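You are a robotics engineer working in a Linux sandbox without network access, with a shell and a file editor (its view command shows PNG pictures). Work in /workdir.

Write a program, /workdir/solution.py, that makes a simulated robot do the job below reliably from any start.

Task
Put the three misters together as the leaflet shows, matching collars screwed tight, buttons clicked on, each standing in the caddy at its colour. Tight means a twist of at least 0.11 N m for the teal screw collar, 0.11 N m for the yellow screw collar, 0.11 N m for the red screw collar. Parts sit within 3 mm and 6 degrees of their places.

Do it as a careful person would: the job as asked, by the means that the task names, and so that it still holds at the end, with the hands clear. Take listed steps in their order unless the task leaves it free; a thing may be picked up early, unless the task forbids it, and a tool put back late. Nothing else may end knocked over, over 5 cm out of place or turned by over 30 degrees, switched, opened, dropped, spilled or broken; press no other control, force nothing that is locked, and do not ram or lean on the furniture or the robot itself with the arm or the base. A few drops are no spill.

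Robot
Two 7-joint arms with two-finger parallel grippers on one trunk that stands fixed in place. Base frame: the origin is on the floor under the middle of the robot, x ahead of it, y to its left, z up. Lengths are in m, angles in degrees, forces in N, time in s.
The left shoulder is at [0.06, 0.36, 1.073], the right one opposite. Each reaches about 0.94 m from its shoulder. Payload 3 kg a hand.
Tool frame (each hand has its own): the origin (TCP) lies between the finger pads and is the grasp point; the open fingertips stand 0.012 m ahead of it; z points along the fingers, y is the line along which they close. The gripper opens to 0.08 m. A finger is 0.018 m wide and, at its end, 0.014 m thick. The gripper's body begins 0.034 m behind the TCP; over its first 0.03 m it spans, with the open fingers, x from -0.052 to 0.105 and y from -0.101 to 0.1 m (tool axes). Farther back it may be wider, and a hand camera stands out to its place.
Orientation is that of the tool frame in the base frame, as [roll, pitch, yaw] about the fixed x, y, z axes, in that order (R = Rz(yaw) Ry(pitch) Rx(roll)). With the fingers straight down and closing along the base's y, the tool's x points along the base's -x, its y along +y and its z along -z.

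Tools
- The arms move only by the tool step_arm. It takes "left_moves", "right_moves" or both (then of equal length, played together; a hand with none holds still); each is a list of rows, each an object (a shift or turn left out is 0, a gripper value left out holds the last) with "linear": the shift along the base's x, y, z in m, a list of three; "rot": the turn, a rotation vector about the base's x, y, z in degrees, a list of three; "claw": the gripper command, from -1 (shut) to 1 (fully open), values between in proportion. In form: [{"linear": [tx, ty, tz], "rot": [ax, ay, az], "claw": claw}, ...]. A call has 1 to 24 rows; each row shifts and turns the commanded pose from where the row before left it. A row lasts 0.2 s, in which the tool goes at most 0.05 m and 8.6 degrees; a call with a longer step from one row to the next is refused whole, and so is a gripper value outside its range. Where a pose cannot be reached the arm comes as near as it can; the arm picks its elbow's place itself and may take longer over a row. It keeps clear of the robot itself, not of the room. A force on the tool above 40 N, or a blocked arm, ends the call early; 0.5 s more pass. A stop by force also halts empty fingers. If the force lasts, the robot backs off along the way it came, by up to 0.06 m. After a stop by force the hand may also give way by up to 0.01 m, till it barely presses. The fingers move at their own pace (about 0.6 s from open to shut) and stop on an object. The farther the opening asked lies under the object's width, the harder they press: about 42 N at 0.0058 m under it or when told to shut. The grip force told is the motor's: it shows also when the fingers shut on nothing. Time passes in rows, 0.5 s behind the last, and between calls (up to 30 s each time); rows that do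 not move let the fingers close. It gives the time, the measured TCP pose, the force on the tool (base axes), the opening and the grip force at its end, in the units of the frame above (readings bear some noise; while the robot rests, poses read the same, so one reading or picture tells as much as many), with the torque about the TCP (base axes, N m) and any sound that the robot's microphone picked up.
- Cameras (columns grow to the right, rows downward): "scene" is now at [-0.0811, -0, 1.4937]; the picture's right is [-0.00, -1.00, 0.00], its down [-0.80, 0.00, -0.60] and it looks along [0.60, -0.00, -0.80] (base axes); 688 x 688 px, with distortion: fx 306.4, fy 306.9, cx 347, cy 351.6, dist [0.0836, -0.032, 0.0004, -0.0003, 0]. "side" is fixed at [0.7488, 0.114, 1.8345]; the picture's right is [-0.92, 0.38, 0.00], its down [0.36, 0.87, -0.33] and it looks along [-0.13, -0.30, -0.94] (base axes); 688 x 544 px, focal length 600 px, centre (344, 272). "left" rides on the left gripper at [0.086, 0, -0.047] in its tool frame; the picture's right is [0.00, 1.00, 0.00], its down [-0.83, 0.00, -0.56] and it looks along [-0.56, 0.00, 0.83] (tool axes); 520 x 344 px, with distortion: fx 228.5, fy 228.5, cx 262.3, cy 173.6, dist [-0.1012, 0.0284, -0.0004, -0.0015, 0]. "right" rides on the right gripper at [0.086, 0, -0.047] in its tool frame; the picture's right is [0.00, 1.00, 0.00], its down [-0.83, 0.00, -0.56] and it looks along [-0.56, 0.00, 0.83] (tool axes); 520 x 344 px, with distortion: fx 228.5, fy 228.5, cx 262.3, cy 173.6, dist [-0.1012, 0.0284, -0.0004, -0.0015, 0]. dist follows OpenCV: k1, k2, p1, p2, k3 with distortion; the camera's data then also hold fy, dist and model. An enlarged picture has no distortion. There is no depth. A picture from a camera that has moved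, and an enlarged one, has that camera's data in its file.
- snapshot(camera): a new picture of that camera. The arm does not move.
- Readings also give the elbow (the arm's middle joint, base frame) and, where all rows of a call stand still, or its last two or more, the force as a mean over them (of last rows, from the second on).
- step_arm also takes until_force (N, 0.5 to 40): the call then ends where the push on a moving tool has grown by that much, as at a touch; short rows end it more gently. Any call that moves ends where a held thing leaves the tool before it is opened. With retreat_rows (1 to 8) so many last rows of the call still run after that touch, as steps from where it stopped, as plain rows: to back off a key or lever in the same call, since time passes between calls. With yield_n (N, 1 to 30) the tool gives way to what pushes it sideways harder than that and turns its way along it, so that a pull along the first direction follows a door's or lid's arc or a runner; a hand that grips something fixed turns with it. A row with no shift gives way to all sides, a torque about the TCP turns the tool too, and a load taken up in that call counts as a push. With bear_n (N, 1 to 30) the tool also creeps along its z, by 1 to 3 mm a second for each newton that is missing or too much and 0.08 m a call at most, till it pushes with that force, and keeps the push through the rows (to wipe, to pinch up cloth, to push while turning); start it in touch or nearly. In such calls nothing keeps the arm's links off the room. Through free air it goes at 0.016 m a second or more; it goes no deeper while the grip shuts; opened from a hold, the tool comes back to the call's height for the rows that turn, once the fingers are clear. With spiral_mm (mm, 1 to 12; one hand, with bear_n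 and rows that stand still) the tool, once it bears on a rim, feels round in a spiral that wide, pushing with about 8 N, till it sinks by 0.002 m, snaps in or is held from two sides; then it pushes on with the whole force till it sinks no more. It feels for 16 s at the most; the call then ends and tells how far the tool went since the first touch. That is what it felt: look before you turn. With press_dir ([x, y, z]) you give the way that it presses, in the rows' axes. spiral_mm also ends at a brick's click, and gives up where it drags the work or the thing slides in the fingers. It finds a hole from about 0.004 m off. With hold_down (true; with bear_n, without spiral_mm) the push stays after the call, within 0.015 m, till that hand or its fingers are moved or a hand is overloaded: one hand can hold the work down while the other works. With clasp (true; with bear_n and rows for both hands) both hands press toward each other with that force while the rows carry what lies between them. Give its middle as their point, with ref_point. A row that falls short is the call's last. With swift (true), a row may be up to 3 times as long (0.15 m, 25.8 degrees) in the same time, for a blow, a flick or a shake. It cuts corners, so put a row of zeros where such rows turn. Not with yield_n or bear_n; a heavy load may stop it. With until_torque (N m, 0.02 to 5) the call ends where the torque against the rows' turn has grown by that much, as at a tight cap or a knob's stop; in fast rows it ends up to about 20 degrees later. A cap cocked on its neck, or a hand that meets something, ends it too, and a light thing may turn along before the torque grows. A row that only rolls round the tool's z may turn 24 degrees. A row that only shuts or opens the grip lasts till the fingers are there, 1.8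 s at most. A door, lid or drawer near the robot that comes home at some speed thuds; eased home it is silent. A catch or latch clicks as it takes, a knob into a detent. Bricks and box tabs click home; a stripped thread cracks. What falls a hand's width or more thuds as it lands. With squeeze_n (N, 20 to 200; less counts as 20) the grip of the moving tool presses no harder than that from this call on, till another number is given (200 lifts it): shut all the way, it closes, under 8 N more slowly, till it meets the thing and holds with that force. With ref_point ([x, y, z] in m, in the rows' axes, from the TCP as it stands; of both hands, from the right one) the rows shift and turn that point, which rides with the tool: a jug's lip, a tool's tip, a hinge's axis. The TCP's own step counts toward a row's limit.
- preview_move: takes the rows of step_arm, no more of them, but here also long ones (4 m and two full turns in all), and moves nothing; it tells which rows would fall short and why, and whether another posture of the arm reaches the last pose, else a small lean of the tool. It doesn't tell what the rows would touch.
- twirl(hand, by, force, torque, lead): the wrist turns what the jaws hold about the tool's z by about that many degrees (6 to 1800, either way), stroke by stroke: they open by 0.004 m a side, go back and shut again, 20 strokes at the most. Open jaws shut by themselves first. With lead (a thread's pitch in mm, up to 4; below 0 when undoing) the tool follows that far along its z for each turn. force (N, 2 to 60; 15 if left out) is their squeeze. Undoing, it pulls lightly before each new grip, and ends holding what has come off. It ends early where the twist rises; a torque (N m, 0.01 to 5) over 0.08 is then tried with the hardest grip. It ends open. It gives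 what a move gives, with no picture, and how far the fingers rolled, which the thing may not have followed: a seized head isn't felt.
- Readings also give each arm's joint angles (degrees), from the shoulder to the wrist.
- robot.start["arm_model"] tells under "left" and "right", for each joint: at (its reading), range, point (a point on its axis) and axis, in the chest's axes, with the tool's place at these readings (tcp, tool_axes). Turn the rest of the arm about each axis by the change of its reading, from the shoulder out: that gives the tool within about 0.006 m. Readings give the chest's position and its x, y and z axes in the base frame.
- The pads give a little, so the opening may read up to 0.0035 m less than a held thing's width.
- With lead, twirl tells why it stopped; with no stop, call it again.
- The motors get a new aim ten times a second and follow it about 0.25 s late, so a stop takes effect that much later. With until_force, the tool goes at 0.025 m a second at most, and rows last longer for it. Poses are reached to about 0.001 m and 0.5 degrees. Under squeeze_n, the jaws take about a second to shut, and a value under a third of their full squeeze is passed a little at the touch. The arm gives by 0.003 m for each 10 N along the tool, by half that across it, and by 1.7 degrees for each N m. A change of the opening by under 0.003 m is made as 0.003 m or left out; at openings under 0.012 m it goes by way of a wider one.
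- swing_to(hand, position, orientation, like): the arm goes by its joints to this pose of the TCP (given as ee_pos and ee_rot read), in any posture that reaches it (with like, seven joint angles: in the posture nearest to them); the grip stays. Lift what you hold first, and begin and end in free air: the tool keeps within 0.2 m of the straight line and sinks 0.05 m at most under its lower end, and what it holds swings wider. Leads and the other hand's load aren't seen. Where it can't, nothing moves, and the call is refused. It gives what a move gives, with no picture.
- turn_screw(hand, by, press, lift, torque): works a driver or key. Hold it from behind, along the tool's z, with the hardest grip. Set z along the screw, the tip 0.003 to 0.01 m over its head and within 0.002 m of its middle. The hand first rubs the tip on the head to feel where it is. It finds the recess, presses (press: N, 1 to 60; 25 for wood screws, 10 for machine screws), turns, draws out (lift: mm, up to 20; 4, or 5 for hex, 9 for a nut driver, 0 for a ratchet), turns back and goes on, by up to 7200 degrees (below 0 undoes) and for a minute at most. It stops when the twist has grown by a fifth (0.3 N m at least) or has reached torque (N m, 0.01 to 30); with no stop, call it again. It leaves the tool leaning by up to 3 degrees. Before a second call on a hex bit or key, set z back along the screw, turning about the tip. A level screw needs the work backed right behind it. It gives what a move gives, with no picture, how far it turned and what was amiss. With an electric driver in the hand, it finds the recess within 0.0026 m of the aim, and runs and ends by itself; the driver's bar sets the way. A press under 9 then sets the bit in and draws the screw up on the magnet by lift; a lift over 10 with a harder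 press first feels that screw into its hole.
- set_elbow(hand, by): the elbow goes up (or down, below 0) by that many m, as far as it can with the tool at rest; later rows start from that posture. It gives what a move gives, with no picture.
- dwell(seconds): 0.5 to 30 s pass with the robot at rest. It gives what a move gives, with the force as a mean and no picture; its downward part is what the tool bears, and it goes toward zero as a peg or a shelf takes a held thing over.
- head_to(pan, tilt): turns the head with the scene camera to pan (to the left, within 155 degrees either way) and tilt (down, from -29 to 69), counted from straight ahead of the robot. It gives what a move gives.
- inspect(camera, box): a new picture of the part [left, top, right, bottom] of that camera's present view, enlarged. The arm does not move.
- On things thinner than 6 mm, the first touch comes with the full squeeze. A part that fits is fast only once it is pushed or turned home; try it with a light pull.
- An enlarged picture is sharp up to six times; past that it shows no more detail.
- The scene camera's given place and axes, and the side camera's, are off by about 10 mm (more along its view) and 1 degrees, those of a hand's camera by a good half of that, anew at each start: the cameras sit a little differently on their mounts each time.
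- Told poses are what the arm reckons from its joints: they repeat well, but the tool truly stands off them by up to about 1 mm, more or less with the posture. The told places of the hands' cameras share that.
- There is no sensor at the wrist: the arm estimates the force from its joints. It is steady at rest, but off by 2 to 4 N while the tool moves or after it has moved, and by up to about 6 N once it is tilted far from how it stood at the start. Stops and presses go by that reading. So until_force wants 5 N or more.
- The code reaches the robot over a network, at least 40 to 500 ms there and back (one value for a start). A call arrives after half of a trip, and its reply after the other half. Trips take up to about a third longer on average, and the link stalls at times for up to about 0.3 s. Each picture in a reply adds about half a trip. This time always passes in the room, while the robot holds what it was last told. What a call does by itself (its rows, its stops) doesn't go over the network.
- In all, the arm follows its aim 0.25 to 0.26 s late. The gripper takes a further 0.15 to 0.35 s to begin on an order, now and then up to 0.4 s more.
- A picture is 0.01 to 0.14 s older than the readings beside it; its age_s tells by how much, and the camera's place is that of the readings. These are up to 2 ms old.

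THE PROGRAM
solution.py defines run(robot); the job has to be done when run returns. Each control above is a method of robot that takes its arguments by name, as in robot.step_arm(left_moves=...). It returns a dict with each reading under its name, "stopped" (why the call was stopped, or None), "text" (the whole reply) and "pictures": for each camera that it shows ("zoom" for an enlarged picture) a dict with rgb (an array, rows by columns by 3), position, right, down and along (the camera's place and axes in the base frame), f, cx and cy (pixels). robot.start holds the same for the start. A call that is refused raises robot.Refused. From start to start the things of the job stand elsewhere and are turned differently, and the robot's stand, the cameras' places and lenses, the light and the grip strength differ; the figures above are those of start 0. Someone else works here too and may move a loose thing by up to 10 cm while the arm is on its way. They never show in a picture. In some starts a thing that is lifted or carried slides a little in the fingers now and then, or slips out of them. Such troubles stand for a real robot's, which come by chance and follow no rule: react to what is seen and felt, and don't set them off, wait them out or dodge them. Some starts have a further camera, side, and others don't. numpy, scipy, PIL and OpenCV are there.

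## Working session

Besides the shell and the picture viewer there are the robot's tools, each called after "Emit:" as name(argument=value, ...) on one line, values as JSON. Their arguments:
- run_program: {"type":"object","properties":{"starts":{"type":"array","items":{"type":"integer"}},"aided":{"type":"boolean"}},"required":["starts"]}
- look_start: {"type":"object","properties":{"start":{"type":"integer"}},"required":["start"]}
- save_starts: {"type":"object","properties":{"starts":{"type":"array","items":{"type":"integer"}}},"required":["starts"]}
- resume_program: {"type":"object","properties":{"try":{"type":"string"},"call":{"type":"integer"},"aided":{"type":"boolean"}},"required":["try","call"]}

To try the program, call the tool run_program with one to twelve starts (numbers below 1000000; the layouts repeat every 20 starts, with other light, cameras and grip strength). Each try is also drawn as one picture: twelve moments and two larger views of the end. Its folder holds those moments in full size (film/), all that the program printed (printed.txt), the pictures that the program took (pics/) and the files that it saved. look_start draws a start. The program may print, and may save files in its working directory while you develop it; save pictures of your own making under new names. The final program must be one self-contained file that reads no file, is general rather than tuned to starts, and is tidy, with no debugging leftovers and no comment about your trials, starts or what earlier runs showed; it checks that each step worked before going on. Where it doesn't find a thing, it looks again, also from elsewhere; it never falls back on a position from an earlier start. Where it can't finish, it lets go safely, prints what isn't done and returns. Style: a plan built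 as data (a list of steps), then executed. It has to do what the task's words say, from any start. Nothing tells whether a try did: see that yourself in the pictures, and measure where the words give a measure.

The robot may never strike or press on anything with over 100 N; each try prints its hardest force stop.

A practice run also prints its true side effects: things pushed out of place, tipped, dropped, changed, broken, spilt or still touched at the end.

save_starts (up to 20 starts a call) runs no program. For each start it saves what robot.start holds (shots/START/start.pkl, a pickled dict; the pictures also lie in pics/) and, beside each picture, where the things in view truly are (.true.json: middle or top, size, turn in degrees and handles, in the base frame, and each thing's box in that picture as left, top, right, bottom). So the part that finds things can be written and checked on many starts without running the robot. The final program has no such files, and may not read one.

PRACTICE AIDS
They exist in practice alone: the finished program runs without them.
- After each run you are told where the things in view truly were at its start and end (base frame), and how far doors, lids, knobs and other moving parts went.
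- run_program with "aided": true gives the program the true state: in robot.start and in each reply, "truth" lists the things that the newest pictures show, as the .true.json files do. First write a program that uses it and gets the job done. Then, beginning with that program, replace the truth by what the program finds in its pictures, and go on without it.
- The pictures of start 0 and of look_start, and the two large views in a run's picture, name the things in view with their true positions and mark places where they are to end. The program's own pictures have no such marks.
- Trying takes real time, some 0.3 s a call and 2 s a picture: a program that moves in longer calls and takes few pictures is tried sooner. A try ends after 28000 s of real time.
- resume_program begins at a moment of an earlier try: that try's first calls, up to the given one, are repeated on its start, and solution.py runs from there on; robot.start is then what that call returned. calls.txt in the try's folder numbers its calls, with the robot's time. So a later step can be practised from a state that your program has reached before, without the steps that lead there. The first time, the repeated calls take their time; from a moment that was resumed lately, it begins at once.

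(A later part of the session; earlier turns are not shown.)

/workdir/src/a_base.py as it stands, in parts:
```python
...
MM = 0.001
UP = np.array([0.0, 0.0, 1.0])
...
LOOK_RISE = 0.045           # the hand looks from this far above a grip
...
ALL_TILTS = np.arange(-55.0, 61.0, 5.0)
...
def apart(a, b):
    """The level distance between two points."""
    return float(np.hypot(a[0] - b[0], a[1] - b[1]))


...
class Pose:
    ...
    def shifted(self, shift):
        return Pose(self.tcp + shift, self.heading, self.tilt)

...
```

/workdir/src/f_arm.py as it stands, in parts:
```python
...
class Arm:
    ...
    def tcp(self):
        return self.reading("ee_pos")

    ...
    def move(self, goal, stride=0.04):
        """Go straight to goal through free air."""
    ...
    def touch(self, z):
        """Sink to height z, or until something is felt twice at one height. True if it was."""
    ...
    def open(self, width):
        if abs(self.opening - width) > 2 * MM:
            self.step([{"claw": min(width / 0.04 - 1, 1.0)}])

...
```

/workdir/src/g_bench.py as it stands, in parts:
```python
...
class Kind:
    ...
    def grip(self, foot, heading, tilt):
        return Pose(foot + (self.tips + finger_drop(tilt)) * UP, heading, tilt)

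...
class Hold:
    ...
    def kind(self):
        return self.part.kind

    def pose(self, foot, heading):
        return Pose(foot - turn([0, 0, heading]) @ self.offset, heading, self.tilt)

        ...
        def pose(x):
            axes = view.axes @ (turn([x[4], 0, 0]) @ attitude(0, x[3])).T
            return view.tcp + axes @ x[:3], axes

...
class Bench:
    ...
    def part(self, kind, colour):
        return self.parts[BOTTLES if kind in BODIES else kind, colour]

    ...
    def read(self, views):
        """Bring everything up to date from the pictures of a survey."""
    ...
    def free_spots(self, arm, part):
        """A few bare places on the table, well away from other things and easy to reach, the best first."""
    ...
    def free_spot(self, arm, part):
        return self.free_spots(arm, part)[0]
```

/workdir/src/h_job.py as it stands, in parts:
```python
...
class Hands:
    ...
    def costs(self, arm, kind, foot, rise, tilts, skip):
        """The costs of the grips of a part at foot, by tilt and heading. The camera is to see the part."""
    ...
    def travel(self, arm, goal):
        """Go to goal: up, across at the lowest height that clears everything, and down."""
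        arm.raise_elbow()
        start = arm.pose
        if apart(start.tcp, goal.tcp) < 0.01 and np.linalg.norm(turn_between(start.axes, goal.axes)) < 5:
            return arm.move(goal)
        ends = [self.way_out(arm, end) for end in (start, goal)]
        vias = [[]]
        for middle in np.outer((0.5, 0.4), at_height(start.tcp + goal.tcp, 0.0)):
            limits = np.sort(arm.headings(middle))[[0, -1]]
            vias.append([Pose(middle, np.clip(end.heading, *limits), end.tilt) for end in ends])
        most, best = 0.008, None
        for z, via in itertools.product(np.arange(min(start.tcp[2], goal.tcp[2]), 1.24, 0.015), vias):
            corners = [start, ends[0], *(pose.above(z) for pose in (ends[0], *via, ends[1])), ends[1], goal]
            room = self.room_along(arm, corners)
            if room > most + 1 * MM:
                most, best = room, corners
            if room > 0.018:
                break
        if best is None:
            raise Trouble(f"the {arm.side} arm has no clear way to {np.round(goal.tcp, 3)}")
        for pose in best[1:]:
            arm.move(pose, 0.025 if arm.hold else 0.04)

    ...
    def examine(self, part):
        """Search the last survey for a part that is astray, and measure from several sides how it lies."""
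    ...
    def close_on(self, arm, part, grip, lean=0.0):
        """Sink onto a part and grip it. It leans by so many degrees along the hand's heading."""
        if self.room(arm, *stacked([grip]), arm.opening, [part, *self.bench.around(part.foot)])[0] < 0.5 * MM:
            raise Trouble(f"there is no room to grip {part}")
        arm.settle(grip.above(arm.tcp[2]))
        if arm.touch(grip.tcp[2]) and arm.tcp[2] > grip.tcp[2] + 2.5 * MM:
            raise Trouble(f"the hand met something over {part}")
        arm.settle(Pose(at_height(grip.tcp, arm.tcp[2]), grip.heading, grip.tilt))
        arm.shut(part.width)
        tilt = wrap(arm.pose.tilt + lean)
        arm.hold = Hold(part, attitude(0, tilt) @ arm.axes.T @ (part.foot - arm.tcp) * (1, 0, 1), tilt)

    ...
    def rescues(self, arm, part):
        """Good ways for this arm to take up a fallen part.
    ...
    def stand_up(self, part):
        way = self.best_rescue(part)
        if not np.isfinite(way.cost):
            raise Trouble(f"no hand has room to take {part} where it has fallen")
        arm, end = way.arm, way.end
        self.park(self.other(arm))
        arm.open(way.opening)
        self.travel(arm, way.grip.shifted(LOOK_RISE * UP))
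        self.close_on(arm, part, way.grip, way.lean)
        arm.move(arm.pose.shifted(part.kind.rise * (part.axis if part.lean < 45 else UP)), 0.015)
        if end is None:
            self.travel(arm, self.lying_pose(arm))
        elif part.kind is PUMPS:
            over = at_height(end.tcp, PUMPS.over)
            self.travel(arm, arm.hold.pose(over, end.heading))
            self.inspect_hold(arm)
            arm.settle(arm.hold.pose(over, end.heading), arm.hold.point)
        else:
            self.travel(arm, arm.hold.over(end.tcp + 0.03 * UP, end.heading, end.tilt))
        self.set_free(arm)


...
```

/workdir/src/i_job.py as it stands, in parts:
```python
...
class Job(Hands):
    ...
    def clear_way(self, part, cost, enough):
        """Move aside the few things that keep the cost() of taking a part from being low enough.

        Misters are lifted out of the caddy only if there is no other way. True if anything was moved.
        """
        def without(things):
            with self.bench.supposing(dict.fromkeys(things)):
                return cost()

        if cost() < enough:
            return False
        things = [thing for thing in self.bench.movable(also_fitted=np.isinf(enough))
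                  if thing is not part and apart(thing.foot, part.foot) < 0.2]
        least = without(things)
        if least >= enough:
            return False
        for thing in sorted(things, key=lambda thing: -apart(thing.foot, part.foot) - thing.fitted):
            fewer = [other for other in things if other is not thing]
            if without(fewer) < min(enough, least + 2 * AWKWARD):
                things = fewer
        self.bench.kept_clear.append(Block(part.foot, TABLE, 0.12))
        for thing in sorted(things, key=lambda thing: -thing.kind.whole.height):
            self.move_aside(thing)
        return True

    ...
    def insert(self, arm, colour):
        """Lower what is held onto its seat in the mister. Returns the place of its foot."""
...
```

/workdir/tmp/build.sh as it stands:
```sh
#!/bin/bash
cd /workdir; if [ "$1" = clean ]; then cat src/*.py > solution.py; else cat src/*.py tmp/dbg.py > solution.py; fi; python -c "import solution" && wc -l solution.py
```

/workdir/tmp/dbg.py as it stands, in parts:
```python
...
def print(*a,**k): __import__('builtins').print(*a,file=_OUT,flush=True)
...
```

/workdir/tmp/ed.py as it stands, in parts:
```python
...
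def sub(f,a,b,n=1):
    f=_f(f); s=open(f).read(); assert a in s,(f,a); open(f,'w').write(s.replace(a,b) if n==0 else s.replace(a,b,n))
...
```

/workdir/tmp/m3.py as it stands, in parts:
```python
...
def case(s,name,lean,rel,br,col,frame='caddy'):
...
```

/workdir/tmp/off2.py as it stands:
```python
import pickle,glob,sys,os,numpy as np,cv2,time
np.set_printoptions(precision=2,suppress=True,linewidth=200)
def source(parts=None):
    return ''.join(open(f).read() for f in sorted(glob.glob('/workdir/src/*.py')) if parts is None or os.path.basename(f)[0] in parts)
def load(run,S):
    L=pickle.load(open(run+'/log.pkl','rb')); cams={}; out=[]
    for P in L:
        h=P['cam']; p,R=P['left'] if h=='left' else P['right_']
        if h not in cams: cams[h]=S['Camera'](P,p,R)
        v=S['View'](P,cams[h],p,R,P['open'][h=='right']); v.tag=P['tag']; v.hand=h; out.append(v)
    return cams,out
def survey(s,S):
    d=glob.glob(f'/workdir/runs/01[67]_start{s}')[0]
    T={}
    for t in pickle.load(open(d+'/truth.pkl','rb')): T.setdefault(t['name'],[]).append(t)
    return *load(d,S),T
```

```bash
cd /workdir; cp -r src tmp/src_037; cat tmp/ed.py; python - <<'E'
import sys; sys.path.insert(0,'tmp')
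from ed import *
sub('src/h_job.py', '''        if arm.touch(grip.tcp[2]) and arm.tcp[2] > grip.tcp[2] + 2.5 * MM:
''', '''        if arm.touch(grip.tcp[2]) and arm.tcp[2] > grip.tcp[2] + (5 if part.astray else 2.5) * MM:
''')
sub('src/h_job.py', '''        arm.move(arm.pose.shifted(part.kind.rise * (part.axis if part.lean < 45 else UP)), 0.015)
''', '''        arm.move(arm.pose.shifted(max(part.kind.rise, LOOK_RISE) * (part.axis if part.lean < 45 else UP)), 0.015)
''')
sub('src/i_job.py', '''                  if thing is not part and apart(thing.foot, part.foot) < 0.2]
''', '''                  if thing is not part and apart(thing.foot, part.foot) < (0.35 if thing.fitted else 0.2)]
''')
E
diff -r tmp/src_037 src; cat tmp/mock2.py; cat tmp/exp_fall.py; cat tmp/dbg.py
```

```text
import glob
def _f(f): return '/workdir/'+f if '/' in f else glob.glob(f'/workdir/src/{f}*.py')[0]
def sub(f,a,b,n=1):
    f=_f(f); s=open(f).read(); assert a in s,(f,a); open(f,'w').write(s.replace(a,b) if n==0 else s.replace(a,b,n))
def cut(f,a,b,new):
    f=_f(f); s=open(f).read(); i=s.index(a); j=s.index(b,i) if b else len(s); open(f,'w').write(s[:i]+new+s[j:])
diff -r tmp/src_037/h_job.py src/h_job.py
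223c223
<         if arm.touch(grip.tcp[2]) and arm.tcp[2] > grip.tcp[2] + 2.5 * MM:
---
>         if arm.touch(grip.tcp[2]) and arm.tcp[2] > grip.tcp[2] + (5 if part.astray else 2.5) * MM:
378c378
<         arm.move(arm.pose.shifted(part.kind.rise * (part.axis if part.lean < 45 else UP)), 0.015)
---
>         arm.move(arm.pose.shifted(max(part.kind.rise, LOOK_RISE) * (part.axis if part.lean < 45 else UP)), 0.015)
diff -r tmp/src_037/i_job.py src/i_job.py
34c34
<                   if thing is not part and apart(thing.foot, part.foot) < 0.2]
---
>                   if thing is not part and apart(thing.foot, part.foot) < (0.35 if thing.fitted else 0.2)]
# feasibility of rescues for random lying parts, with the kinematic mock
import sys; sys.argv,ARGS=sys.argv[:1]+['-1'],sys.argv[1:]
src=open('tmp/mock.py').read().split('_init=Job.__init__')[0]; exec(src)
Arm.shut=lambda s,w:_shut(s,w or .02)
KN={'bottle':BOTTLES,'pump':PUMPS,'collar':COLLARS,'button':BUTTONS,'body':SCREWED}
from collections import Counter
N=Counter(); LANDED=[0,0]; _sf=Hands.set_free; out=[]
def sf(s,arm):
    part=arm.hold.part; sh=part.kind.whole; part.foot,part.axis=s.foot_in(arm),arm.axes@attitude(0,arm.hold.tilt).T@UP
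    if part.lean<max(sh.tipping,2): part.axis=UP; part.foot=at_height(part.foot,PUMPS.seat if part.kind is PUMPS else TABLE)
    elif part.lean>180-sh.tipping and sh.length<.03: part.axis=-UP; part.foot=at_height(part.foot,TABLE+sh.length)
    else:
        mid=part.foot+part.axis*sh.middle[2]; part.axis=turn((84 if part.kind is PUMPS else 90)*level(bearing(part.axis)+90))@UP; part.foot=mid-part.axis*sh.middle[2]; part.foot[2]+=TABLE-part.points[:,2].min()
    LANDED[:]=part.foot,part.axis; _sf(s,arm)
Hands.set_free=sf
def ex(s,part): part.lose(part.last_seen); part.foot,part.axis=LANDED
Hands.examine=ex
_su=Hands.stand_up
def su(s,part):
    w=s.best_rescue(part); out.append('%.0f%s@%.0f t%.0f%s'%(w.cost,w.arm.side[0],(w.grip.tcp-part.foot)@part.axis*1e3,w.grip.tilt,'→%.0f'%w.end.tilt if w.end else ' lay'))
    s.best_rescue=lambda p:w
    try: _su(s,part)
    finally: del s.best_rescue
Hands.stand_up=su
_ma=Job.move_aside
def ma(s,p): out.append('move '+p.colour+' '+p.kind.name); _ma(s,p)
Job.move_aside=ma
for s in [int(a) for a in ARGS[1:]]:
    rng=np.random.default_rng(s)
    for name in ARGS[0].split(','):
      for rep in range(int(os.environ.get('REPS',2))):
        cad,st,lf,feet,bare,cams,T=setup(s); t0=time.time()
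        if lf is None: lf=(at_height(st[0],TABLE)+[.395,-.562,0],-45.)
        kind=KN[name]; m=Mock(); j=Job(m); b=j.bench; b.caddy,b.stand,b.leaflet,(b.bare,b.elbow_room)=cad,st,lf,bare
        lp=[t for n in T if 'loop' in n for t in T[n]][0]['centre']; b.pail=Block(at_height(lp,TABLE)+[.057,.066,0],TABLE+.13,.093)
        for k,p in b.parts.items(): p.foot=feet[k[0].name,k[1]]
        for a in j.arms: a.camera=cams[a.side]; m.p[a.side]=a.rest.tcp.copy()
        j.link.state=m.read(); col=COLOURS[rng.integers(3)]; order=['bottle','pump','collar','body','button']
        part=b.part(kind,col); origin=part.foot if name!='body' else np.array([.55,0,.8])
        for (k,c),p in b.parts.items():
            if (order.index(k.name),COLOURS.index(c))<(order.index(name),COLOURS.index(col)) and not (name=='body' and k is COLLARS and COLOURS.index(c)>COLOURS.index(col)):
                p.foot,p.fitted=at_height(cad.hole(c),k.seat),True; b.join(c,{BOTTLES:BARE,PUMPS:PUMPED,COLLARS:SCREWED,BUTTONS:FINISHED}[k])
        part.lose(origin); sh=kind.whole
        SIG=rng.choice([.02,.06,.13],p=[.35,.4,.25])
        while 1:
            mid=at_height(origin+rng.uniform()*(cad.hole(col)-origin)+rng.normal(0,SIG,3),0); lean=rng.choice({'pump':[84,84,116],'collar':[90,180,0],'button':[90,180,0]}.get(name,[90]))
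            part.axis=turn(lean*level(rng.uniform(0,360)))@UP; part.foot=mid-part.axis*sh.middle[2]; part.foot[2]+=TABLE-part.points[:,2].min()
            pts=np.vstack([part.foot+z*part.axis+r*np.array([[1,0,0],[-1,0,0],[0,1,0],[0,-1,0]]) for r,z in sh.slices()])
            if min(bl.gap(pts,0).min() for bl in b.blocks([part]))>0.0005 and (mid-lf[0])@level(45)>-.11 and (mid-st[0])@level(135)<.09: break
        out.clear(); LANDED[:]=part.foot,part.axis; rel=turn([0,0,-cad.heading])@(mid-cad.middle); rs=turn([0,0,-st[1]])@(mid-st[0]); br=bearing(part.axis)-cad.heading
        try: j.fetch(part); res='ok'+'!'*len([p for p in b.displaced() if p is not part])
        except Trouble as e: res=str(e)[:32]
        N[name,res[:2]]+=1; print(s,name,lean,'caddy',(rel[:2]*1e3).astype(int),'%d'%wrap(br),'stand',(rs[:2]*1e3).astype(int),'easel',(turn([0,0,-lf[1]])@(mid-lf[0])*1e3)[:2].astype(int),'reach %.2f'%apart(mid,[.06,-.36]),' | '.join(out),res,'%.0fs'%(time.time()-t0),flush=True)
print(sorted(N.items()))


_TODO=None; _RNG=None
_mv=Arm.move
def _move(arm,goal,stride=.04):
    global _TODO,_RNG
    if _TODO is None:
        _RNG=np.random.default_rng(int(abs(arm.link.robot.start['left_ee_pos'][0])*1e6)+SEED)
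        _TODO={(str(k),str(_RNG.choice(COLOURS))) for k in _RNG.choice(DROP,COUNT,replace=False)}; _say('TODO',_TODO)
    h=arm.hold
    if h and not h.part.astray and not h.part.fitted and h.kind not in (BARE,PUMPED,FINISHED) and (h.kind.name,h.part.colour) in _TODO and apart(goal.tcp,arm.tcp)>.03:
        _TODO.discard((h.kind.name,h.part.colour)); k=_RNG.uniform(.2,.9); p=arm.pose
        if h.kind in BODIES and _RNG.random()<.5: k=.004/apart(goal.tcp,arm.tcp)
        _mv(arm,Pose(p.tcp+k*(goal.tcp-p.tcp),p.heading+k*(goal.heading-p.heading),p.tilt+k*(goal.tilt-p.tilt)),stride)
        _say('TEST DROP',h.part,arm.tcp*1e3); arm.open(h.kind.opening); arm.step([{}]*3); arm.step([{'claw':-1.}])
        raise Trouble('test drop')
    return _mv(arm,goal,stride)
Arm.move=_move


# DEV HOOKS
import pickle as _pk, sys as _sys, traceback as _tb
np.set_printoptions(precision=1,suppress=True,linewidth=200)
LOG=[]; _J={}; _T={}
_OUT=open('log.txt','w') if __name__!='solution' else None
def print(*a,**k): __import__('builtins').print(*a,file=_OUT,flush=True)
def _say(*a): print('%7.1f'%_J['job'].link.state['time_s'],*a)
def _caller():
    f=_sys._getframe(2); n=[]
    while f and len(n)<6:
        if not f.f_code.co_name.startswith(('_','<')): n.append(f.f_code.co_name)
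        f=f.f_back
    return n
_call=Link.call
def _c(self,control,**k):
    j0=self.state.get(k.get('hand','left')+'_joint angles'); r=_call(self,control,**k)
    if control=='swing_to': _say('  SWING',k['hand'],np.array(j0).astype(int),np.array(r[k['hand']+'_joint angles']).astype(int))
    if control=='set_elbow': _say('  elbow',k['hand'],np.array(j0).astype(int),np.array(r[k['hand']+'_joint angles']).astype(int))
    if r.get('stopped') and 'until_force' not in k: _say('STOP',control,r['stopped'])
    if r.get('heard'): _say('HEARD',r['heard'])
    return r
Link.call=_c
_look=Arm.look
def _l(self,points=None,margin=.008):
    v=_look(self,points,margin); st=self.link.state
    P=dict(jpg=cv2.imencode('.jpg',v.rgb,[cv2.IMWRITE_JPEG_QUALITY,98,cv2.IMWRITE_JPEG_SAMPLING_FACTOR,cv2.IMWRITE_JPEG_SAMPLING_FACTOR_444])[1],f=v.focal[0],fy=v.focal[1],cx=v.centre[0]+.5,cy=v.centre[1]+.5,dist=v.dist)
    P.update(cam=self.side,tag=[n for n in _caller() if n!='view_of'][0],tcp=v.tcp,axes=v.axes,open=v.opening,truth=st.get('truth'),t=st['time_s'],corr=self.camera.correction.copy(),white=self.camera.white,mount=(self.camera.place,self.camera.axes),fits=[],hold=self.hold and (self.hold.kind.name,self.hold.offset.copy(),self.hold.tilt))
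    v.log=P; v.index=len(LOG); LOG.append(P); return v
Arm.look=_l
def _near(view,p,word=None):
    T=[t for t in view.log['truth'] or [] if 'foot_top_z' in t and (word is None or word in t['name'])]
    if not T: return ''
    t=min(T,key=lambda t:apart(t['centre'],p)); return 'true %s d %s z %s tilt %s'%(t['name'],(np.array(t['centre'][:2])-p[:2])*1e3,t['foot_top_z'],t.get('tilt'))
_NAMES={id(v):k for k,v in list(globals().items()) if isinstance(v,Shape)}
_NAMES.update({id(k.whole):'MISTER' for k in BODIES[1:]}); _NAMES.update({id(k.shape):'SHOULDERS' for k in BODIES})
_WORD={'NECK':'bottle','BOTTLE':'bottle','PUMP':'pump','COLLAR':'collar','BUTTON':'button','CAPPED':'pump','MISTER':'bottle','WHOLE_PUMP':'pump','SHOULDERS':'bottle'}
_align=align
def align(views,outline,pose,start,spread,reach,correction=lambda x:None):
    x,share=_align(views,outline,pose,start,spread,reach,correction)
    if len(views)==1 and hasattr(views[0],'log'):
        v=views[0]; o,R=pose(x); px=v.project(o+outline(v,x)[0]@R.T); v.log['fits'].append(dict(start=np.array(start),x=x,share=share,px=px[sample(v.open,px)>.99])); v.log['mask']=cv2.imencode('.png',(v.open*255).astype(np.uint8))[1]
        if outline is Caddy.outline: _say('  #%d caddy %.2f shift'%(v.index,share),(x-start)*[1e3,1e3,1])
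    elif len(x)==9: _say('  calib %.2f'%share,x*[1e3,1e3,1,1e3,1e3,1e3,10,10,10])
    return x,share
_fu=fit_upright
def fit_upright(view,shape,foot,reach,rise=.1*MM):
    x,share=_fu(view,shape,foot,reach,rise); n=_NAMES.get(id(shape),'SHOULDERS' if shape.cut else 'CAPPED'); view.log['fits'][-1]['shape']=n
    _say('  #%d %s %.2f'%(view.index,n,share),x*1e3,'shift',(x-foot)*1e3,_near(view,x,_WORD.get(n))); return x,share
_ps=paint_share
def paint_share(view,shape,foot,axes,surface):
    p=_ps(view,shape,foot,axes,surface)
    if _caller()[0]=='sight': _say('     paint %.2f'%p)
    return p
_refit=Hold.refit
def _r(self,view):
    o,t=self.offset.copy(),self.tilt; s=_refit(self,view); foot=view.tcp+view.axes@self.point
    _say('  #%d hold %s %.2f'%(view.index,self.kind.name,s),o*1e3,'d',(self.offset-o)*1e3,'dtilt %.1f'%(self.tilt-t),'z %.1f'%(foot[2]*1e3),_near(view,foot,_WORD[_NAMES[id(self.kind.whole)]])); return s
Hold.refit=_r
def _wrap(cls,name,after):
    f=getattr(cls,name)
    def _g(self,*a,**k):
        r=f(self,*a,**k); after(self,r,*a); return r
    setattr(cls,name,_g)
_pick=Hands.pick
def _p(s,arm,part,grip): _say('pick',part,*((arm.side,int(grip.heading),grip.tilt) if arm else ())); _pick(s,arm,part,grip)
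Hands.pick=_p
_wrap(Hands,'lower',lambda s,r,arm,h,stops:_say('  lower',r,'h %d'%h,(s.foot_in(arm)-stops[-1])*1e3,arm.reading('wrist_force')))
_wrap(Hands,'close_on',lambda s,r,arm,*a:_say('  grip',arm.side,'%.1f'%(arm.opening*1e3),arm.hold.offset*1e3,'F %.0f'%arm.reading('grip_force')))
_wrap(Job,'stroke',lambda s,r,arm,c:_say('  stroke',int(s.turned[c]),'z %.1f'%(s.bench.part(COLLARS,c).foot[2]*1e3),arm.reading('joint angles')[6]))
_TW=[]
def _rel(s,arm):
    if not s.link.robot.start.get('truth'): return ''
    c=arm.hold.part.colour; T=s.link.robot.snapshot(camera=s.other(arm).side).get('truth') or []
    y={t['name'].split()[-1]:t.get('yaw') for t in T if t['name'].startswith(c) and t['name'].split()[-1] in('bottle','collar')}
    try: return 'rel %.0f'%wrap(y['collar']-y['bottle'])
    except Exception: return str(y)
_twist=Job.twist
def _tw(s,arm):
    a=_rel(s,arm); h=arm.pose.heading; helper=s.other(arm); op=helper.open
    def rd(): return (arm.reading('ft_torque')[2]-helper.reading('ft_torque')[2])/2
    def o(w): b=rd(); op(w); _TW.append(b-rd())
    helper.open=o
    try: _twist(s,arm)
    finally: del helper.open; _say('  twist',np.round(np.array(_TW)*100).astype(int),a,_rel(s,arm),'hand %.0f'%(arm.pose.heading-h)); _TW.clear()
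Job.twist=_tw
def _rd(b,r,views):
    T={}
    for v in views:
        for t in v.log['truth'] or []: T[t['name'],tuple(np.round(t['centre'],2))]=t
    class _V: log=dict(truth=list(T.values()))
    _say('read caddy',b.caddy.numbers*[1e3,1e3,1],'stand',b.stand,'leaflet',b.leaflet and (b.leaflet[0]*1e3,b.leaflet[1]),'bare',len(b.bare))
    for p in b.parts.values():
        if not p.fitted:
            n='' if p.foot is None else _near(_V,p.foot,p.kind.name.replace('body','bottle')); print('        ',p,None if p.foot is None else p.foot*1e3,n.split(' z ')[0])
_wrap(Bench,'read',_rd)
def _lose(p,r,place):
    j=_J['job']; _say('LOST',p,place*1e3,[round(a.opening*1e3,1) for a in j.arms])
    if j.link.robot.start.get('truth'):
        for t in j.link.robot.snapshot(camera='scene').get('truth') or []:
            if p.kind.name.replace('body','bottle') in t['name']: print('       ',t['name'],np.array(t['centre'])*1e3,t.get('foot_top_z'),t.get('tilt'))
_wrap(Part,'lose',_lose)
_ff=fit_fallen
def fit_fallen(views,shape,surface,middle,axes,blocks):
    r=_ff(views,shape,surface,middle,axes,blocks); sh,foot,axis=r; m=foot+axis*shape.middle[2]
    T=[t for v in views for t in v.log['truth'] or [] if _WORD[_NAMES[id(shape)]] in t['name']]; t=min(T,key=lambda t:np.linalg.norm(t['centre']-m),default=None)
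    _say('  #%d-%d fallen %.2f'%(views[0].index,views[-1].index,sh),'guess',middle*1e3,'mid',m*1e3,'lean %.0f bearing %.0f'%(np.degrees(np.arccos(np.clip(axis[2],-1,1))),bearing(axis)),t and (t['name'],t['centre'],t['tilt']))
    axes=turn(np.degrees(np.arccos(np.clip(axis[2],-1,1)))*level(bearing(axis)+90))
    for v in views: v.log['fits'].append(dict(share=sh,px=v.project(foot+shape.outline(v,foot,axes)[0]@axes.T)))
    return r
_res=Hands.rescues
def _rs(s,arm,part):
    W=list(_res(s,arm,part))
    for r in sorted(W,key=lambda r:r.cost)[:1]: _say('  rescue',arm.side,'%.1f'%r.cost,'open %.0f at %.0f'%(r.opening*1e3,(r.grip.tcp-part.foot)@part.axis*1e3),'grip',r.grip.tcp*1e3,'h %.0f t %.0f lean %.0f'%(r.grip.heading,r.grip.tilt,r.lean),'end',r.end and (r.end.tcp*1e3,'h %.0f t %.0f'%(r.end.heading,r.end.tilt)))
    return W
Hands.rescues=_rs
_wrap(Job,'clear_way',lambda s,r,part,*a:r and _say('  CLEARED for',part))
_lg=Job.let_go
def _lg2(s):
    e=_sys.exc_info()[1]
    if e is not None and not isinstance(e,Trouble): print(_tb.format_exc())
    for a in s.arms: _say('  joints',a.side,a.reading('joint angles').astype(int),a.tcp*1e3,'h %.0f t %.0f'%(a.pose.heading,a.pose.tilt))
    _lg(s)
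Job.let_go=_lg2
_init=Job.__init__
def _i(self,robot): _init(self,robot); _J['job']=self
Job.__init__=_i
_attempt=attempt
def attempt(job,step):
    _say('==',step.text); r=_attempt(job,step); _pk.dump(LOG,open('log.pkl','wb')); return r
_run=run
def run(robot):
    try: _run(robot)
    except Exception: print(_tb.format_exc())
    finally: _pk.dump(LOG,open('log.pkl','wb')); _say('end')
```

```bash
cd /workdir; tmp/build.sh; (timeout 560 python tmp/mock.py > tmp/mock_after.txt 2>&1 &) ; REPS=3 timeout 560 python tmp/mock2.py button,collar 0 1 2 3 4 5 6 7 8 9 > tmp/m2_a.txt 2>&1; tail -25 tmp/mock_after.txt | cut -c1-200; cut -c1-220 tmp/m2_a.txt
```

```text
2416 solution.py
    | 8s cpu, 630s robot
== 12 []
All three misters are put together and stand in the caddy.
    | 8s cpu, 581s robot
== 13 []
All three misters are put together and stand in the caddy.
    | 8s cpu, 603s robot
== 14 []
All three misters are put together and stand in the caddy.
   co!:10.5r-40 | 9s cpu, 643s robot
== 15 []
All three misters are put together and stand in the caddy.
   co:11.2r20 | 7s cpu, 597s robot
== 16 []
All three misters are put together and stand in the caddy.
   co!:11.7r25 | 11s cpu, 595s robot
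== 17 []
All three misters are put together and stand in the caddy.
    | 8s cpu, 594s robot
== 18 []
All three misters are put together and stand in the caddy.
    | 8s cpu, 610s robot
== 19 []
All three misters are put together and stand in the caddy.
   co:5.9r20 co!:16.1l25 | 10s cpu, 667s robot
0 button 180 caddy [ 85 -84] -177 stand [ -91 -228] easel [-423   31] reach 0.61 37r@-3 t30 lay | 18l@12 t25→-45 ok 9s
0 button 90 caddy [ 68 -77] 115 stand [ -81 -212] easel [-439   41] reach 0.61 35r@8 t15 lay | 12l@17 t30→-45 ok 8s
0 button 0 caddy [  30 -136] 53 stand [-134 -165] easel [-486  -11] reach 0.55  ok 0s
0 collar 0 caddy [237 -90] 53 stand [-120 -377] easel [-274    2] reach 0.64  ok 1s
0 collar 180 caddy [103 142] -75 stand [ 129 -280] easel [-371  252] reach 0.84 37l@-1 t30 lay | 26l@11 t-20→30 ok 7s
0 collar 90 caddy [178 142] -80 stand [ 119 -354] easel [-297  241] reach 0.85 12r@17 t30→-45 ok 3s
1 button 180 caddy [-169 -104] -107 stand [-101   -5] easel [-669   58] reach 0.64 40l@-5 t-50 lay | 15l@15 t15→-45 ok 7s
1 button 180 caddy [-95 -53] -121 stand [-49 -79] easel [-594  108] reach 0.68 infr@-1 t-50 lay no hand has room to take the tea 5s
1 button 90 caddy [ -51 -114] -134 stand [-110 -122] easel [-552   45] reach 0.62 22r@19 t-50→30 ok 3s
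1 collar 90 caddy [ -94 -194] 54 stand [-190  -79] easel [-598  -33] reach 0.54 13r@18 t-50→30 ok 2s
1 collar 90 caddy [398  70] 175 stand [  73 -572] easel [-96 213] reach 0.92 infr@12 t-50 lay no hand has room to take the red 7s
1 collar 180 caddy [125 -18] 24 stand [ -14 -299] easel [-372  135] reach 0.74 37r@-1 t30 lay | 11l@17 t30→-45 ok 8s
2 button 90 caddy [ -90 -115] 105 stand [-94 -77] easel [-593   27] reach 0.51 34r@12 t10 lay | 15r@15 t20→-45 ok 8s
2 button 90 caddy [-29  61] 95 stand [  85 -130] easel [-551  210] reach 0.70 12l@18 t-50→30 ok 5s
2 button 90 caddy [ -33 -177] -110 stand [-153 -138] easel [-530  -27] reach 0.47 11r@18 t-50→30 ok 3s
2 collar 180 caddy [135 -52] 11 stand [ -19 -300] easel [-375  113] reach 0.66 37r@-1 t30 lay | 18l@13 t5→-45 ok 9s
2 collar 90 caddy [155 -74] 111 stand [ -41 -321] easel [-353   93] reach 0.66 18r@15 t-20→30 ok 4s
2 collar 180 caddy [173   0] 171 stand [  34 -336] easel [-342  170] reach 0.73 38r@-1 t30 lay | 18l@13 t5→-45 ok 9s
3 button 180 caddy [ -3 -61] -165 stand [ -31 -145] easel [-531   86] reach 0.56 44r@-2 t20 lay | 15r@14 t-50→30 ok 12s
3 button 0 caddy [   2 -151] 51 stand [-122 -141] easel [-535   -4] reach 0.47  ok 1s
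3 button 0 caddy [ -82 -210] 51 stand [-171  -50] easel [-625  -53] reach 0.41  ok 1s
3 collar 180 caddy [125 204] 133 stand [ 218 -302] easel [-374  336] reach 0.84 37l@-1 t30 lay | 20l@11 t-20→30 ok 7s
3 collar 90 caddy [210 -30] 105 stand [ -24 -360] easel [-315   93] reach 0.65 21r@17 t-30→30 the right arm has no clear way t 3s
3 collar 180 caddy [113  -3] -67 stand [  13 -267] easel [-409  131] reach 0.64 48r@-4 t-50 lay | 18r@17 t30→-25 ok 11s
4 button 0 caddy [149 -60] 36 stand [   3 -306] easel [-380  135] reach 0.77  ok 1s
4 button 90 caddy [-85 110] -129 stand [135 -47] easel [-634  276] reach 0.86 34l@12 t5 lay | 14l@15 t20→-45 ok 8s
4 button 0 caddy [123  17] 36 stand [  76 -268] easel [-416  210] reach 0.83 13l@17 t-10→-10 the left arm has no clear way to 5s
4 collar 0 caddy [ 324 -247] 36 stand [-155 -508] easel [-184  -29] reach 0.72  ok 1s
4 collar 180 caddy [194 -31] 42 stand [  38 -346] easel [-339  169] reach 0.81 37r@-1 t30 lay | 10l@17 t30→-45 ok 7s
4 collar 0 caddy [107 -45] 36 stand [  11 -262] easel [-424  145] reach 0.76  ok 1s
5 button 0 caddy [-108   67] 49 stand [ 73 -49] easel [-566  273] reach 0.77 17l@18 t-40→-40 ok 6s
5 button 90 caddy [ 105 -109] 76 stand [-121 -247] easel [-385   62] reach 0.62 16l@15 t15→-45 ok 3s
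5 button 0 caddy [ 44 -91] 49 stand [ -98 -188] easel [-442   90] reach 0.62  ok 1s
5 collar 0 caddy [164  50] 49 stand [  33 -319] easel [-300  209] reach 0.79  ok 1s
5 collar 180 caddy [ 128 -109] -109 stand [-123 -271] easel [-362   57] reach 0.63 37r@-1 t30 lay | 35r@8 t0 lay | 11l@14 t-50→30 ok 12s
5 collar 180 caddy [ -12 -126] 76 stand [-128 -129] easel [-504   65] reach 0.58 37r@-1 t30 lay | 35r@8 t0 lay | 11l@14 t-50→30 ok 12s
6 button 180 caddy [106 -22] -166 stand [  47 -259] easel [-406  145] reach 0.68 move red body | 77l@2 t0 lay | 36l@12 t30 lay | 33l@12 t5 lay | 13l@17 t30→-45 ok 23s
6 button 180 caddy [185 -18] -7 stand [  68 -336] easel [-326  155] reach 0.72 37r@-2 t20 lay | 14l@15 t20→-45 ok 9s
6 button 0 caddy [121 -10] 38 stand [  61 -271] easel [-392  157] reach 0.70 move yellow button ok 2s
6 collar 0 caddy [148  20] 38 stand [  97 -291] easel [-367  190] reach 0.74  ok 1s
6 collar 0 caddy [  42 -155] 38 stand [ -96 -226] easel [-456    6] reach 0.54  ok 1s
6 collar 90 caddy [  65 -101] -110 stand [ -38 -236] easel [-439   61] reach 0.59 11r@14 t-50→30 ok 3s
7 button 180 caddy [  52 -158] -32 stand [-150 -168] easel [-525  -81] reach 0.48 37r@-3 t30 lay | 32r@12 t-0 lay | 12r@17 t30→-45 ok 12s
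7 button 0 caddy [291 -73] 55 stand [-125 -421] easel [-281  -12] reach 0.62  ok 1s
7 button 90 caddy [ 144 -102] 133 stand [-118 -271] easel [-429  -31] reach 0.54 32r@12 t0 lay | 12r@17 t30→-45 ok 7s
7 collar 90 caddy [ 288 -135] -145 stand [-184 -403] easel [-288  -74] reach 0.56 9r@18 t-50→30 ok 2s
7 collar 180 caddy [141  38] 102 stand [  19 -301] easel [-424  109] reach 0.68 37r@-1 t30 lay | 12r@17 t30→-45 ok 8s
7 collar 90 caddy [-76  56] 148 stand [ 88 -94] easel [-639  141] reach 0.70 22l@14 t-45→30 ok 4s
8 button 0 caddy [ 90 137] 37 stand [ 189 -217] easel [-480  292] reach 0.95 12l@18 t30→30 ok 3s
8 button 180 caddy [ -76 -161] 166 stand [-134 -108] easel [-601  -27] reach 0.61 37r@-3 t30 lay | 12r@18 t-50→30 ok 7s
8 button 0 caddy [ 16 -75] 37 stand [ -32 -183] easel [-521   71] reach 0.72  ok 1s
8 collar 90 caddy [ 95 132] 46 stand [ 185 -223] easel [-474  288] reach 0.95 move teal body | move yellow body | 40l@8 t-30 lay | 23r@10 t10→-45 ok 13s
8 collar 180 caddy [-69  55] -20 stand [ 80 -75] easel [-626  187] reach 0.82 43l@-1 t30 lay | 10r@17 t30→-45 ok 9s
8 collar 180 caddy [ 217 -205] 92 stand [-123 -405] easel [-303  -27] reach 0.73 37r@-1 t30 lay | 10r@17 t30→-45 ok 6s
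9 button 0 caddy [ -49 -131] -29 stand [  -2 -232] easel [-454   48] reach 0.61  ok 1s
9 button 0 caddy [  74 -148] -29 stand [ 114 -275] easel [-410  166] reach 0.73  ok 1s
9 button 180 caddy [-176 -114] 47 stand [-123 -187] easel [-498  -71] reach 0.48 37r@-3 t30 lay | 13r@16 t25→-45 ok 7s
9 collar 180 caddy [  59 -106] 35 stand [ 109 -231] easel [-454  161] reach 0.72 37r@-1 t30 lay | 13r@17 t30→-45 ok 9s
9 collar 0 caddy [ 172 -362] -29 stand [ 163 -506] easel [-180  215] reach 0.86 22r@19 t-50→-45 ok 7s
9 collar 90 caddy [-130  -40] -116 stand [ -62 -125] easel [-560  -10] reach 0.53 13l@14 t-50→30 ok 4s
[(('button', 'no'), 1), (('button', 'ok'), 28), (('button', 'th'), 1), (('collar', 'no'), 1), (('collar', 'ok'), 28), (('collar', 'th'), 1)]
```

```bash
cd /workdir; grep -c "All three" tmp/mock_after.txt; cat tmp/m3.py; cat tmp/mock.py | head -80
```

```text
20
# one given case: layout kind lean caddy_x caddy_y bearing [colour]
import sys; A=sys.argv[1:]; sys.argv=[sys.argv[0],'button']
exec(open('tmp/mock2.py').read().split("for s in [int(a) for a in ARGS[1:]]:")[0])
np.set_printoptions(precision=3,suppress=True,linewidth=200)
def case(s,name,lean,rel,br,col,frame='caddy'):
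    cad,st,lf,feet,bare,cams,T=setup(s)
    if lf is None: lf=(at_height(st[0],TABLE)+[.395,-.562,0],-45.)
    kind=KN[name]; m=Mock(); j=Job(m); b=j.bench; b.caddy,b.stand,b.leaflet,(b.bare,b.elbow_room)=cad,st,lf,bare
    lp=[t for n in T if 'loop' in n for t in T[n]][0]['centre']; b.pail=Block(at_height(lp,TABLE)+[.057,.066,0],TABLE+.13,.093)
    for k,p in b.parts.items(): p.foot=feet[k[0].name,k[1]]
    for a in j.arms: a.camera=cams[a.side]; m.p[a.side]=a.rest.tcp.copy()
    j.link.state=m.read(); order=['bottle','pump','collar','body','button']; part=b.part(kind,col)
    for (k,c),p in b.parts.items():
        if (order.index(k.name),COLOURS.index(c))<(order.index(name),COLOURS.index(col)) and not (name=='body' and k is COLLARS and COLOURS.index(c)>COLOURS.index(col)):
            p.foot,p.fitted=at_height(cad.hole(c),k.seat),True; b.join(c,{BOTTLES:BARE,PUMPS:PUMPED,COLLARS:SCREWED,BUTTONS:FINISHED}[k])
    o,h=(cad.middle,cad.heading) if frame=='caddy' else st if frame=='stand' else (np.zeros(3),0)
    mid=at_height(o+turn([0,0,h])@[*rel,0],0); part.lose(mid); sh=kind.whole
    part.axis=turn(lean*level(br+h+90))@UP; part.foot=mid-part.axis*sh.middle[2]; part.foot[2]+=TABLE-part.points[:,2].min()
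    pts=np.vstack([part.foot+z*part.axis+r*np.array([[1,0,0],[-1,0,0],[0,1,0],[0,-1,0]]) for r,z in sh.slices()])
    out.clear(); LANDED[:]=part.foot,part.axis
    return j,part,min(bl.gap(pts,0).min() for bl in b.blocks([part]))>0.0005
if A:
    for col in A[6:] or COLOURS:
        j,part,ok=case(int(A[0]),A[1],float(A[2]),np.array(A[3:5],float)*MM,float(A[5]),col)
        _tr=Hands.travel
        def tr(s,arm,goal):
            try: _tr(s,arm,goal)
            except Trouble: print('from',arm.pose,'to',goal,'hold',bool(arm.hold),[round(s.room_along(arm,[e,w,w.above(TABLE+.22)]),4) for e in (arm.pose,goal) for w in [s.way_out(arm,e)]]); raise
        Hands.travel=tr
        try: j.fetch(part); res='ok'
        except Trouble as e: res=str(e)
        Hands.travel=_tr
        print(col,ok,' | '.join(out),res)
import sys; sys.path.insert(0,'tmp')
from off2 import *
import warnings; warnings.simplefilter('ignore')
exec(source())
C=pickle.load(open('tmp/calib.pkl','rb'))
class Mock:
    class Refused(Exception): pass
    def __init__(s):
        s.p={'left':np.array([.514,.21,1.13]),'right':np.array([.478,-.267,1.08])}; s.R={h:attitude(0) for h in s.p}; s.o={h:.08 for h in s.p}; s.t=0; s.start=s.read()
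    def read(s):
        d={'time_s':s.t,'heard':'snap'}
        for h in s.p: d.update({h+'_ee_pos':s.p[h].copy(),h+'_ee_rot':Rotation.from_matrix(s.R[h]).as_euler('xyz',degrees=True),h+'_opening':s.o[h],h+'_joint angles':[0]*7})
        return d
    def step_arm(s,left_moves=(),right_moves=(),**k):
        for h,rows in (('left',left_moves),('right',right_moves)):
            for r in rows:
                s.p[h]=s.p[h]+r.get('linear',0); s.R[h]=turn(r.get('rot',(0,0,0)))@s.R[h]; s.t+=.2
                if 'claw' in r: s.o[h]=(r['claw']+1)*.04; s.t+=1
        s.t+=.8
        return s.read()
def setup(s):
    f=f'tmp/bench{s}.pkl'
    if not os.path.exists(f):
        cams,V,T=survey(s,globals())
        for h,cm in cams.items(): cm.correction,cm.white=C[s][0][h]
        b=Bench(); b.find_caddy(V); calibrate([v for v in V if v.hand=='right'],b.caddy,.004)
        for h,cm in cams.items(): cm.correction,cm.white=C[s][0][h]
        b.find_tall_things([v for v in V if v.hand=='right']); t=T.get('mister leaflet',[None])[0] or ({'centre':[1.086,-.385,0],'yaw':-46} if s==8 else {'centre':[.866,-.485,0],'yaw':-45} if s==12 else None)
        if t: b.leaflet=(at_height(t['centre'],TABLE)-.0985*level(t['yaw']+90),t['yaw'])
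        b.read(V)
        for cm in cams.values(): cm.picture=None
        pickle.dump((b.caddy,b.stand,b.leaflet,{(k[0].name,k[1]):p.foot for k,p in b.parts.items()},(b.bare,b.elbow_room),cams,T),open(f,'wb'))
    return pickle.load(open(f,'rb'))
def nop(*a,**k): pass
PLAN=[p for p in PLAN if p.action is not Job.survey]
Hands.survey=Hands.sight=Job.twist=nop; Hands.inspect_hold=staticmethod(nop)
Job.sight_collar=nop
Job.sight_hole=lambda s,arm,c:s.bench.caddy.hole(c)
Job.sight_mister=lambda s,arm,c,shapes,rise=0:[at_height(s.bench.axis(c),z) for _,z in shapes]
def _shut(s,w): s.link.robot.o[s.side]=w; s.link.state=s.link.robot.read()
Arm.shut=_shut
_lower=Hands.lower
def lower(s,arm,h,stops): _lower(s,arm,h,stops); arm.step([{'linear':[0,0,.005]}]); return True
Hands.lower=lower
_ch=Hands.choose; OUT=[]
def choose(s,part,tilts,on):
    r=_ch(s,part,tilts,on); LAST[:]=['%s%s:%.1f%s'%(part.kind.name[:2],'!'*(len(tilts)>7),r[0],r[1] and r[1].side[0]+str(r[2].tilt))]; return r
LAST=[]; _pk=Hands.pick
def pick(s,*a):
    if '!' in LAST[0] or float(LAST[0].split(':')[1].split('.')[0].replace('infNone','99'))>4: OUT.append(LAST[0])
    _pk(s,*a)
Hands.pick=pick
Hands.choose=choose
_st=Job.stroke
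def stroke(s,arm,c): a=s.turned[c]; _st(s,arm,c); s.bench.part(COLLARS,c).foot[2]=COLLARS.seat-.005*min(s.turned[c]/700,1); s.turned[c]-a<150 and s.turned[c]<800 and OUT.append('%d'%(s.turned[c]-a)+arm.side[0]+('%d'%round(arm.pose.tilt) if abs(arm.pose.tilt)>1 else ''))
Job.stroke=stroke
_init=Job.__init__
for s in [int(a) for a in sys.argv[1:]] or range(20):
    cad,st,lf,feet,bare,cams,T=setup(s); errs=[]
    for (k,c),f in feet.items():
        e=min(apart(t['centre'],f) for n,ts in T.items() if k in n and (k in('pump','button') or c in n) for t in ts) if f is not None else 9
        if e>.006: errs.append((k,c,round(e,3)))
    def init(j,robot):
        _init(j,robot); b=j.bench; b.caddy,b.stand,b.leaflet,(b.bare,b.elbow_room)=cad,st,lf,bare
        for k,p in b.parts.items(): p.foot=feet[k[0].name,k[1]]
        for a in j.arms: a.camera=cams[a.side]
    Job.__init__=init; OUT.clear(); t0=time.time(); m=Mock()
    print('==',s,errs)
    run(m); print('  ',' '.join(OUT),'| %.0fs cpu, %.0fs robot'%(time.time()-t0,m.t),flush=True)
```

```bash
cd /workdir; python tmp/m3.py 3 collar 90 210 -30 15 & python tmp/m3.py 4 button 0 123 17 0; wait
```

```text
from Pose(tcp=array([0.35, 0.5 , 1.22]), heading=np.float64(0.0), tilt=np.float64(8.592990582998206e-31)) to Pose(tcp=array([0.77 , 0.064, 0.862]), heading=np.float64(-67.37341619295701), tilt=np.float64(-10.0)) hold False [np.float64(1.2391), np.float64(0.007)]
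teal True 14l@17 t-10→-10 the left arm has no clear way to [0.77  0.064 0.862]
from Pose(tcp=array([0.35, 0.5 , 1.22]), heading=np.float64(0.0), tilt=np.float64(8.592990582998206e-31)) to Pose(tcp=array([0.77 , 0.064, 0.862]), heading=np.float64(-67.37341619295701), tilt=np.float64(-10.0)) hold False [np.float64(1.2391), np.float64(0.007)]
yellow True 14l@17 t-10→-10 the left arm has no clear way to [0.77  0.064 0.862]
from Pose(tcp=array([0.35, 0.5 , 1.22]), heading=np.float64(0.0), tilt=np.float64(8.592990582998206e-31)) to Pose(tcp=array([0.77 , 0.064, 0.862]), heading=np.float64(-67.37341619295701), tilt=np.float64(-10.0)) hold False [np.float64(1.2391), np.float64(0.007)]
red True 14l@17 t-10→-10 the left arm has no clear way to [0.77  0.064 0.862]
teal True 31r@12 t0 lay | 18r@17 t30→-25 ok
yellow True 30r@12 t0 lay | 10r@18 t-50→30 ok
red True 30r@12 t0 lay | 10r@18 t-50→30 ok
```

```bash
cd /workdir; python - <<'E'
import sys; sys.path.insert(0,'tmp')
from ed import *
sub('src/h_job.py', "most, best = 0.008, None", "most, best = 0.004, None")
E
tmp/build.sh; python tmp/m3.py 4 button 0 123 17 0 teal; REPS=2 timeout 500 python tmp/mock2.py pump,body,bottle 10 11 12 13 14 > tmp/m2_b.txt 2>&1 & REPS=3 timeout 500 python tmp/mock2.py button,collar 10 11 12 13 14 15 16 17 18 19 > tmp/m2_c.txt 2>&1; wait; grep -v " ok [0-9]*s" tmp/m2_b.txt tmp/m2_c.txt | cut -c1-250
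```

```text
2416 solution.py
from Pose(tcp=array([0.77 , 0.064, 0.862]), heading=np.float64(-67.37341619295698), tilt=np.float64(-10.0)) to Pose(tcp=array([0.491, 0.02 , 0.847]), heading=np.float64(-82.92107839538771), tilt=np.float64(-10.0)) hold True [np.float64(0.0043), np.float64(0.0419)]
teal True 14l@17 t-10→-10 the left arm has no clear way to [0.491 0.02  0.847]
tmp/m2_b.txt:10 pump 84 caddy [143  42] -94 stand [ 10 -50] easel [-639  164] reach 0.64 infr@19 t-54 lay no hand has room to take the red 4s
tmp/m2_b.txt:10 body 90 caddy [ 47 -77] 28 stand [ 116 -159] easel [-526  267] reach 0.75 37l@8 t10 lay | 35l@35 t0 lay | 35l@35 t0 lay | 35l@35 t0 lay | 35l@35 t0 lay | 35l@35 t0 lay | 35l@35 t0 lay the teal mister's body does not  27s
tmp/m2_b.txt:[(('body', 'ok'), 9), (('body', 'th'), 1), (('bottle', 'ok'), 10), (('pump', 'no'), 1), (('pump', 'ok'), 9)]
tmp/m2_c.txt:19 button 180 caddy [-85 -78] -113 stand [-24 -54] easel [-610   87] reach 0.66 infr@-1 t-50 lay no hand has room to take the yel 3s
tmp/m2_c.txt:[(('button', 'no'), 1), (('button', 'ok'), 29), (('collar', 'ok'), 30)]
```

```bash
cd /workdir; cat > tmp/t1.py <<'E'
import sys; sys.argv=sys.argv[:1]
exec(open('tmp/m3.py').read())
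j,part,ok=case(10,'body',90,np.array([47,-77])*MM,28,'teal')
for k in range(2):
    j.examine(part)
    print('part',part.foot,part.axis,'spots',[[s.round(3) for s in j.bench.free_spots(a,part)] for a in j.arms])
    for arm in j.arms:
        W=sorted(j.rescues(arm,part),key=lambda w:w.cost)
        print(arm.side,[(round(w.cost,1),bool(w.end)) for w in W[:4]], [(round(w.cost,1)) for w in W if w.end][:3])
        foot=j.bench.free_spot(arm,part); L=j.costs(arm,part.kind,foot,part.kind.rise,ALL_TILTS,[part]); print('  leaving',dict(zip(ALL_TILTS.astype(int).tolist(),L.min(1).round(1).tolist())))
    j.stand_up(part); print(out)
E
python tmp/t1.py
```

```text
part [0.703 0.068 0.82 ] [-0.888  0.459  0.   ] spots [[array([ 0.49 , -0.005,  0.8  ]), array([ 0.715, -0.155,  0.8  ]), array([ 0.58, -0.08,  0.8 ]), array([ 0.745, -0.11 ,  0.8  ])], [array([ 0.49 , -0.005,  0.8  ]), array([0.685, 0.1  , 0.8  ]), array([0.64 , 0.145, 0.8  ]), array([ 0.58, -0.08,  0.8 ])]]
right [(np.float64(38.2), False), (np.float64(38.7), False), (np.float64(42.0), False), (np.float64(inf), False)] [np.float64(inf), np.float64(inf), np.float64(inf)]
  leaving {-55: 2.9, -50: 2.7, -45: 2.4, -40: 2.0, -35: 1.8, -30: 1.5, -25: 1.2, -20: 1.0, -15: 0.8, -10: 0.5, -5: 0.2, 0: 0.0, 5: 0.2, 10: 0.5, 15: 0.8, 20: 1.0, 25: 1.2, 30: 1.5, 35: 1.8, 40: 2.0, 45: 2.2, 50: 2.5, 55: 2.8, 60: 3.0}
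left [(np.float64(36.6), False), (np.float64(38.0), False), (np.float64(41.2), False), (np.float64(inf), False)] [np.float64(inf), np.float64(inf), np.float64(inf)]
  leaving {-55: 2.8, -50: 2.5, -45: 2.2, -40: 2.0, -35: 1.8, -30: 1.5, -25: 1.2, -20: 1.0, -15: 0.8, -10: 0.5, -5: 0.2, 0: 0.0, 5: 0.2, 10: 0.5, 15: 0.8, 20: 1.0, 25: 1.2, 30: 1.5, 35: 1.8, 40: 2.0, 45: 2.5, 50: 2.7, 55: 3.0, 60: 3.3}
['37l@8 t10 lay']
part [0.741 0.087 0.82 ] [-0.953  0.302  0.   ] spots [[array([ 0.49 , -0.005,  0.8  ]), array([ 0.715, -0.155,  0.8  ]), array([ 0.58, -0.08,  0.8 ]), array([ 0.745, -0.11 ,  0.8  ])], [array([ 0.49 , -0.005,  0.8  ]), array([0.685, 0.1  , 0.8  ]), array([0.64 , 0.145, 0.8  ]), array([ 0.58, -0.08,  0.8 ])]]
right [(np.float64(35.8), False), (np.float64(36.4), False), (np.float64(37.2), False), (np.float64(38.3), False)] [np.float64(inf), np.float64(inf), np.float64(inf)]
  leaving {-55: 2.9, -50: 2.7, -45: 2.4, -40: 2.0, -35: 1.8, -30: 1.5, -25: 1.2, -20: 1.0, -15: 0.8, -10: 0.5, -5: 0.2, 0: 0.0, 5: 0.2, 10: 0.5, 15: 0.8, 20: 1.0, 25: 1.2, 30: 1.5, 35: 1.8, 40: 2.0, 45: 2.2, 50: 2.5, 55: 2.8, 60: 3.0}
left [(np.float64(34.6), False), (np.float64(35.4), False), (np.float64(35.6), False), (np.float64(36.7), False)] [np.float64(inf), np.float64(inf), np.float64(inf)]
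  leaving {-55: 2.8, -50: 2.5, -45: 2.2, -40: 2.0, -35: 1.8, -30: 1.5, -25: 1.2, -20: 1.0, -15: 0.8, -10: 0.5, -5: 0.2, 0: 0.0, 5: 0.2, 10: 0.5, 15: 0.8, 20: 1.0, 25: 1.2, 30: 1.5, 35: 1.8, 40: 2.0, 45: 2.5, 50: 2.7, 55: 3.0, 60: 3.3}
['37l@8 t10 lay', '35l@35 t0 lay']
```

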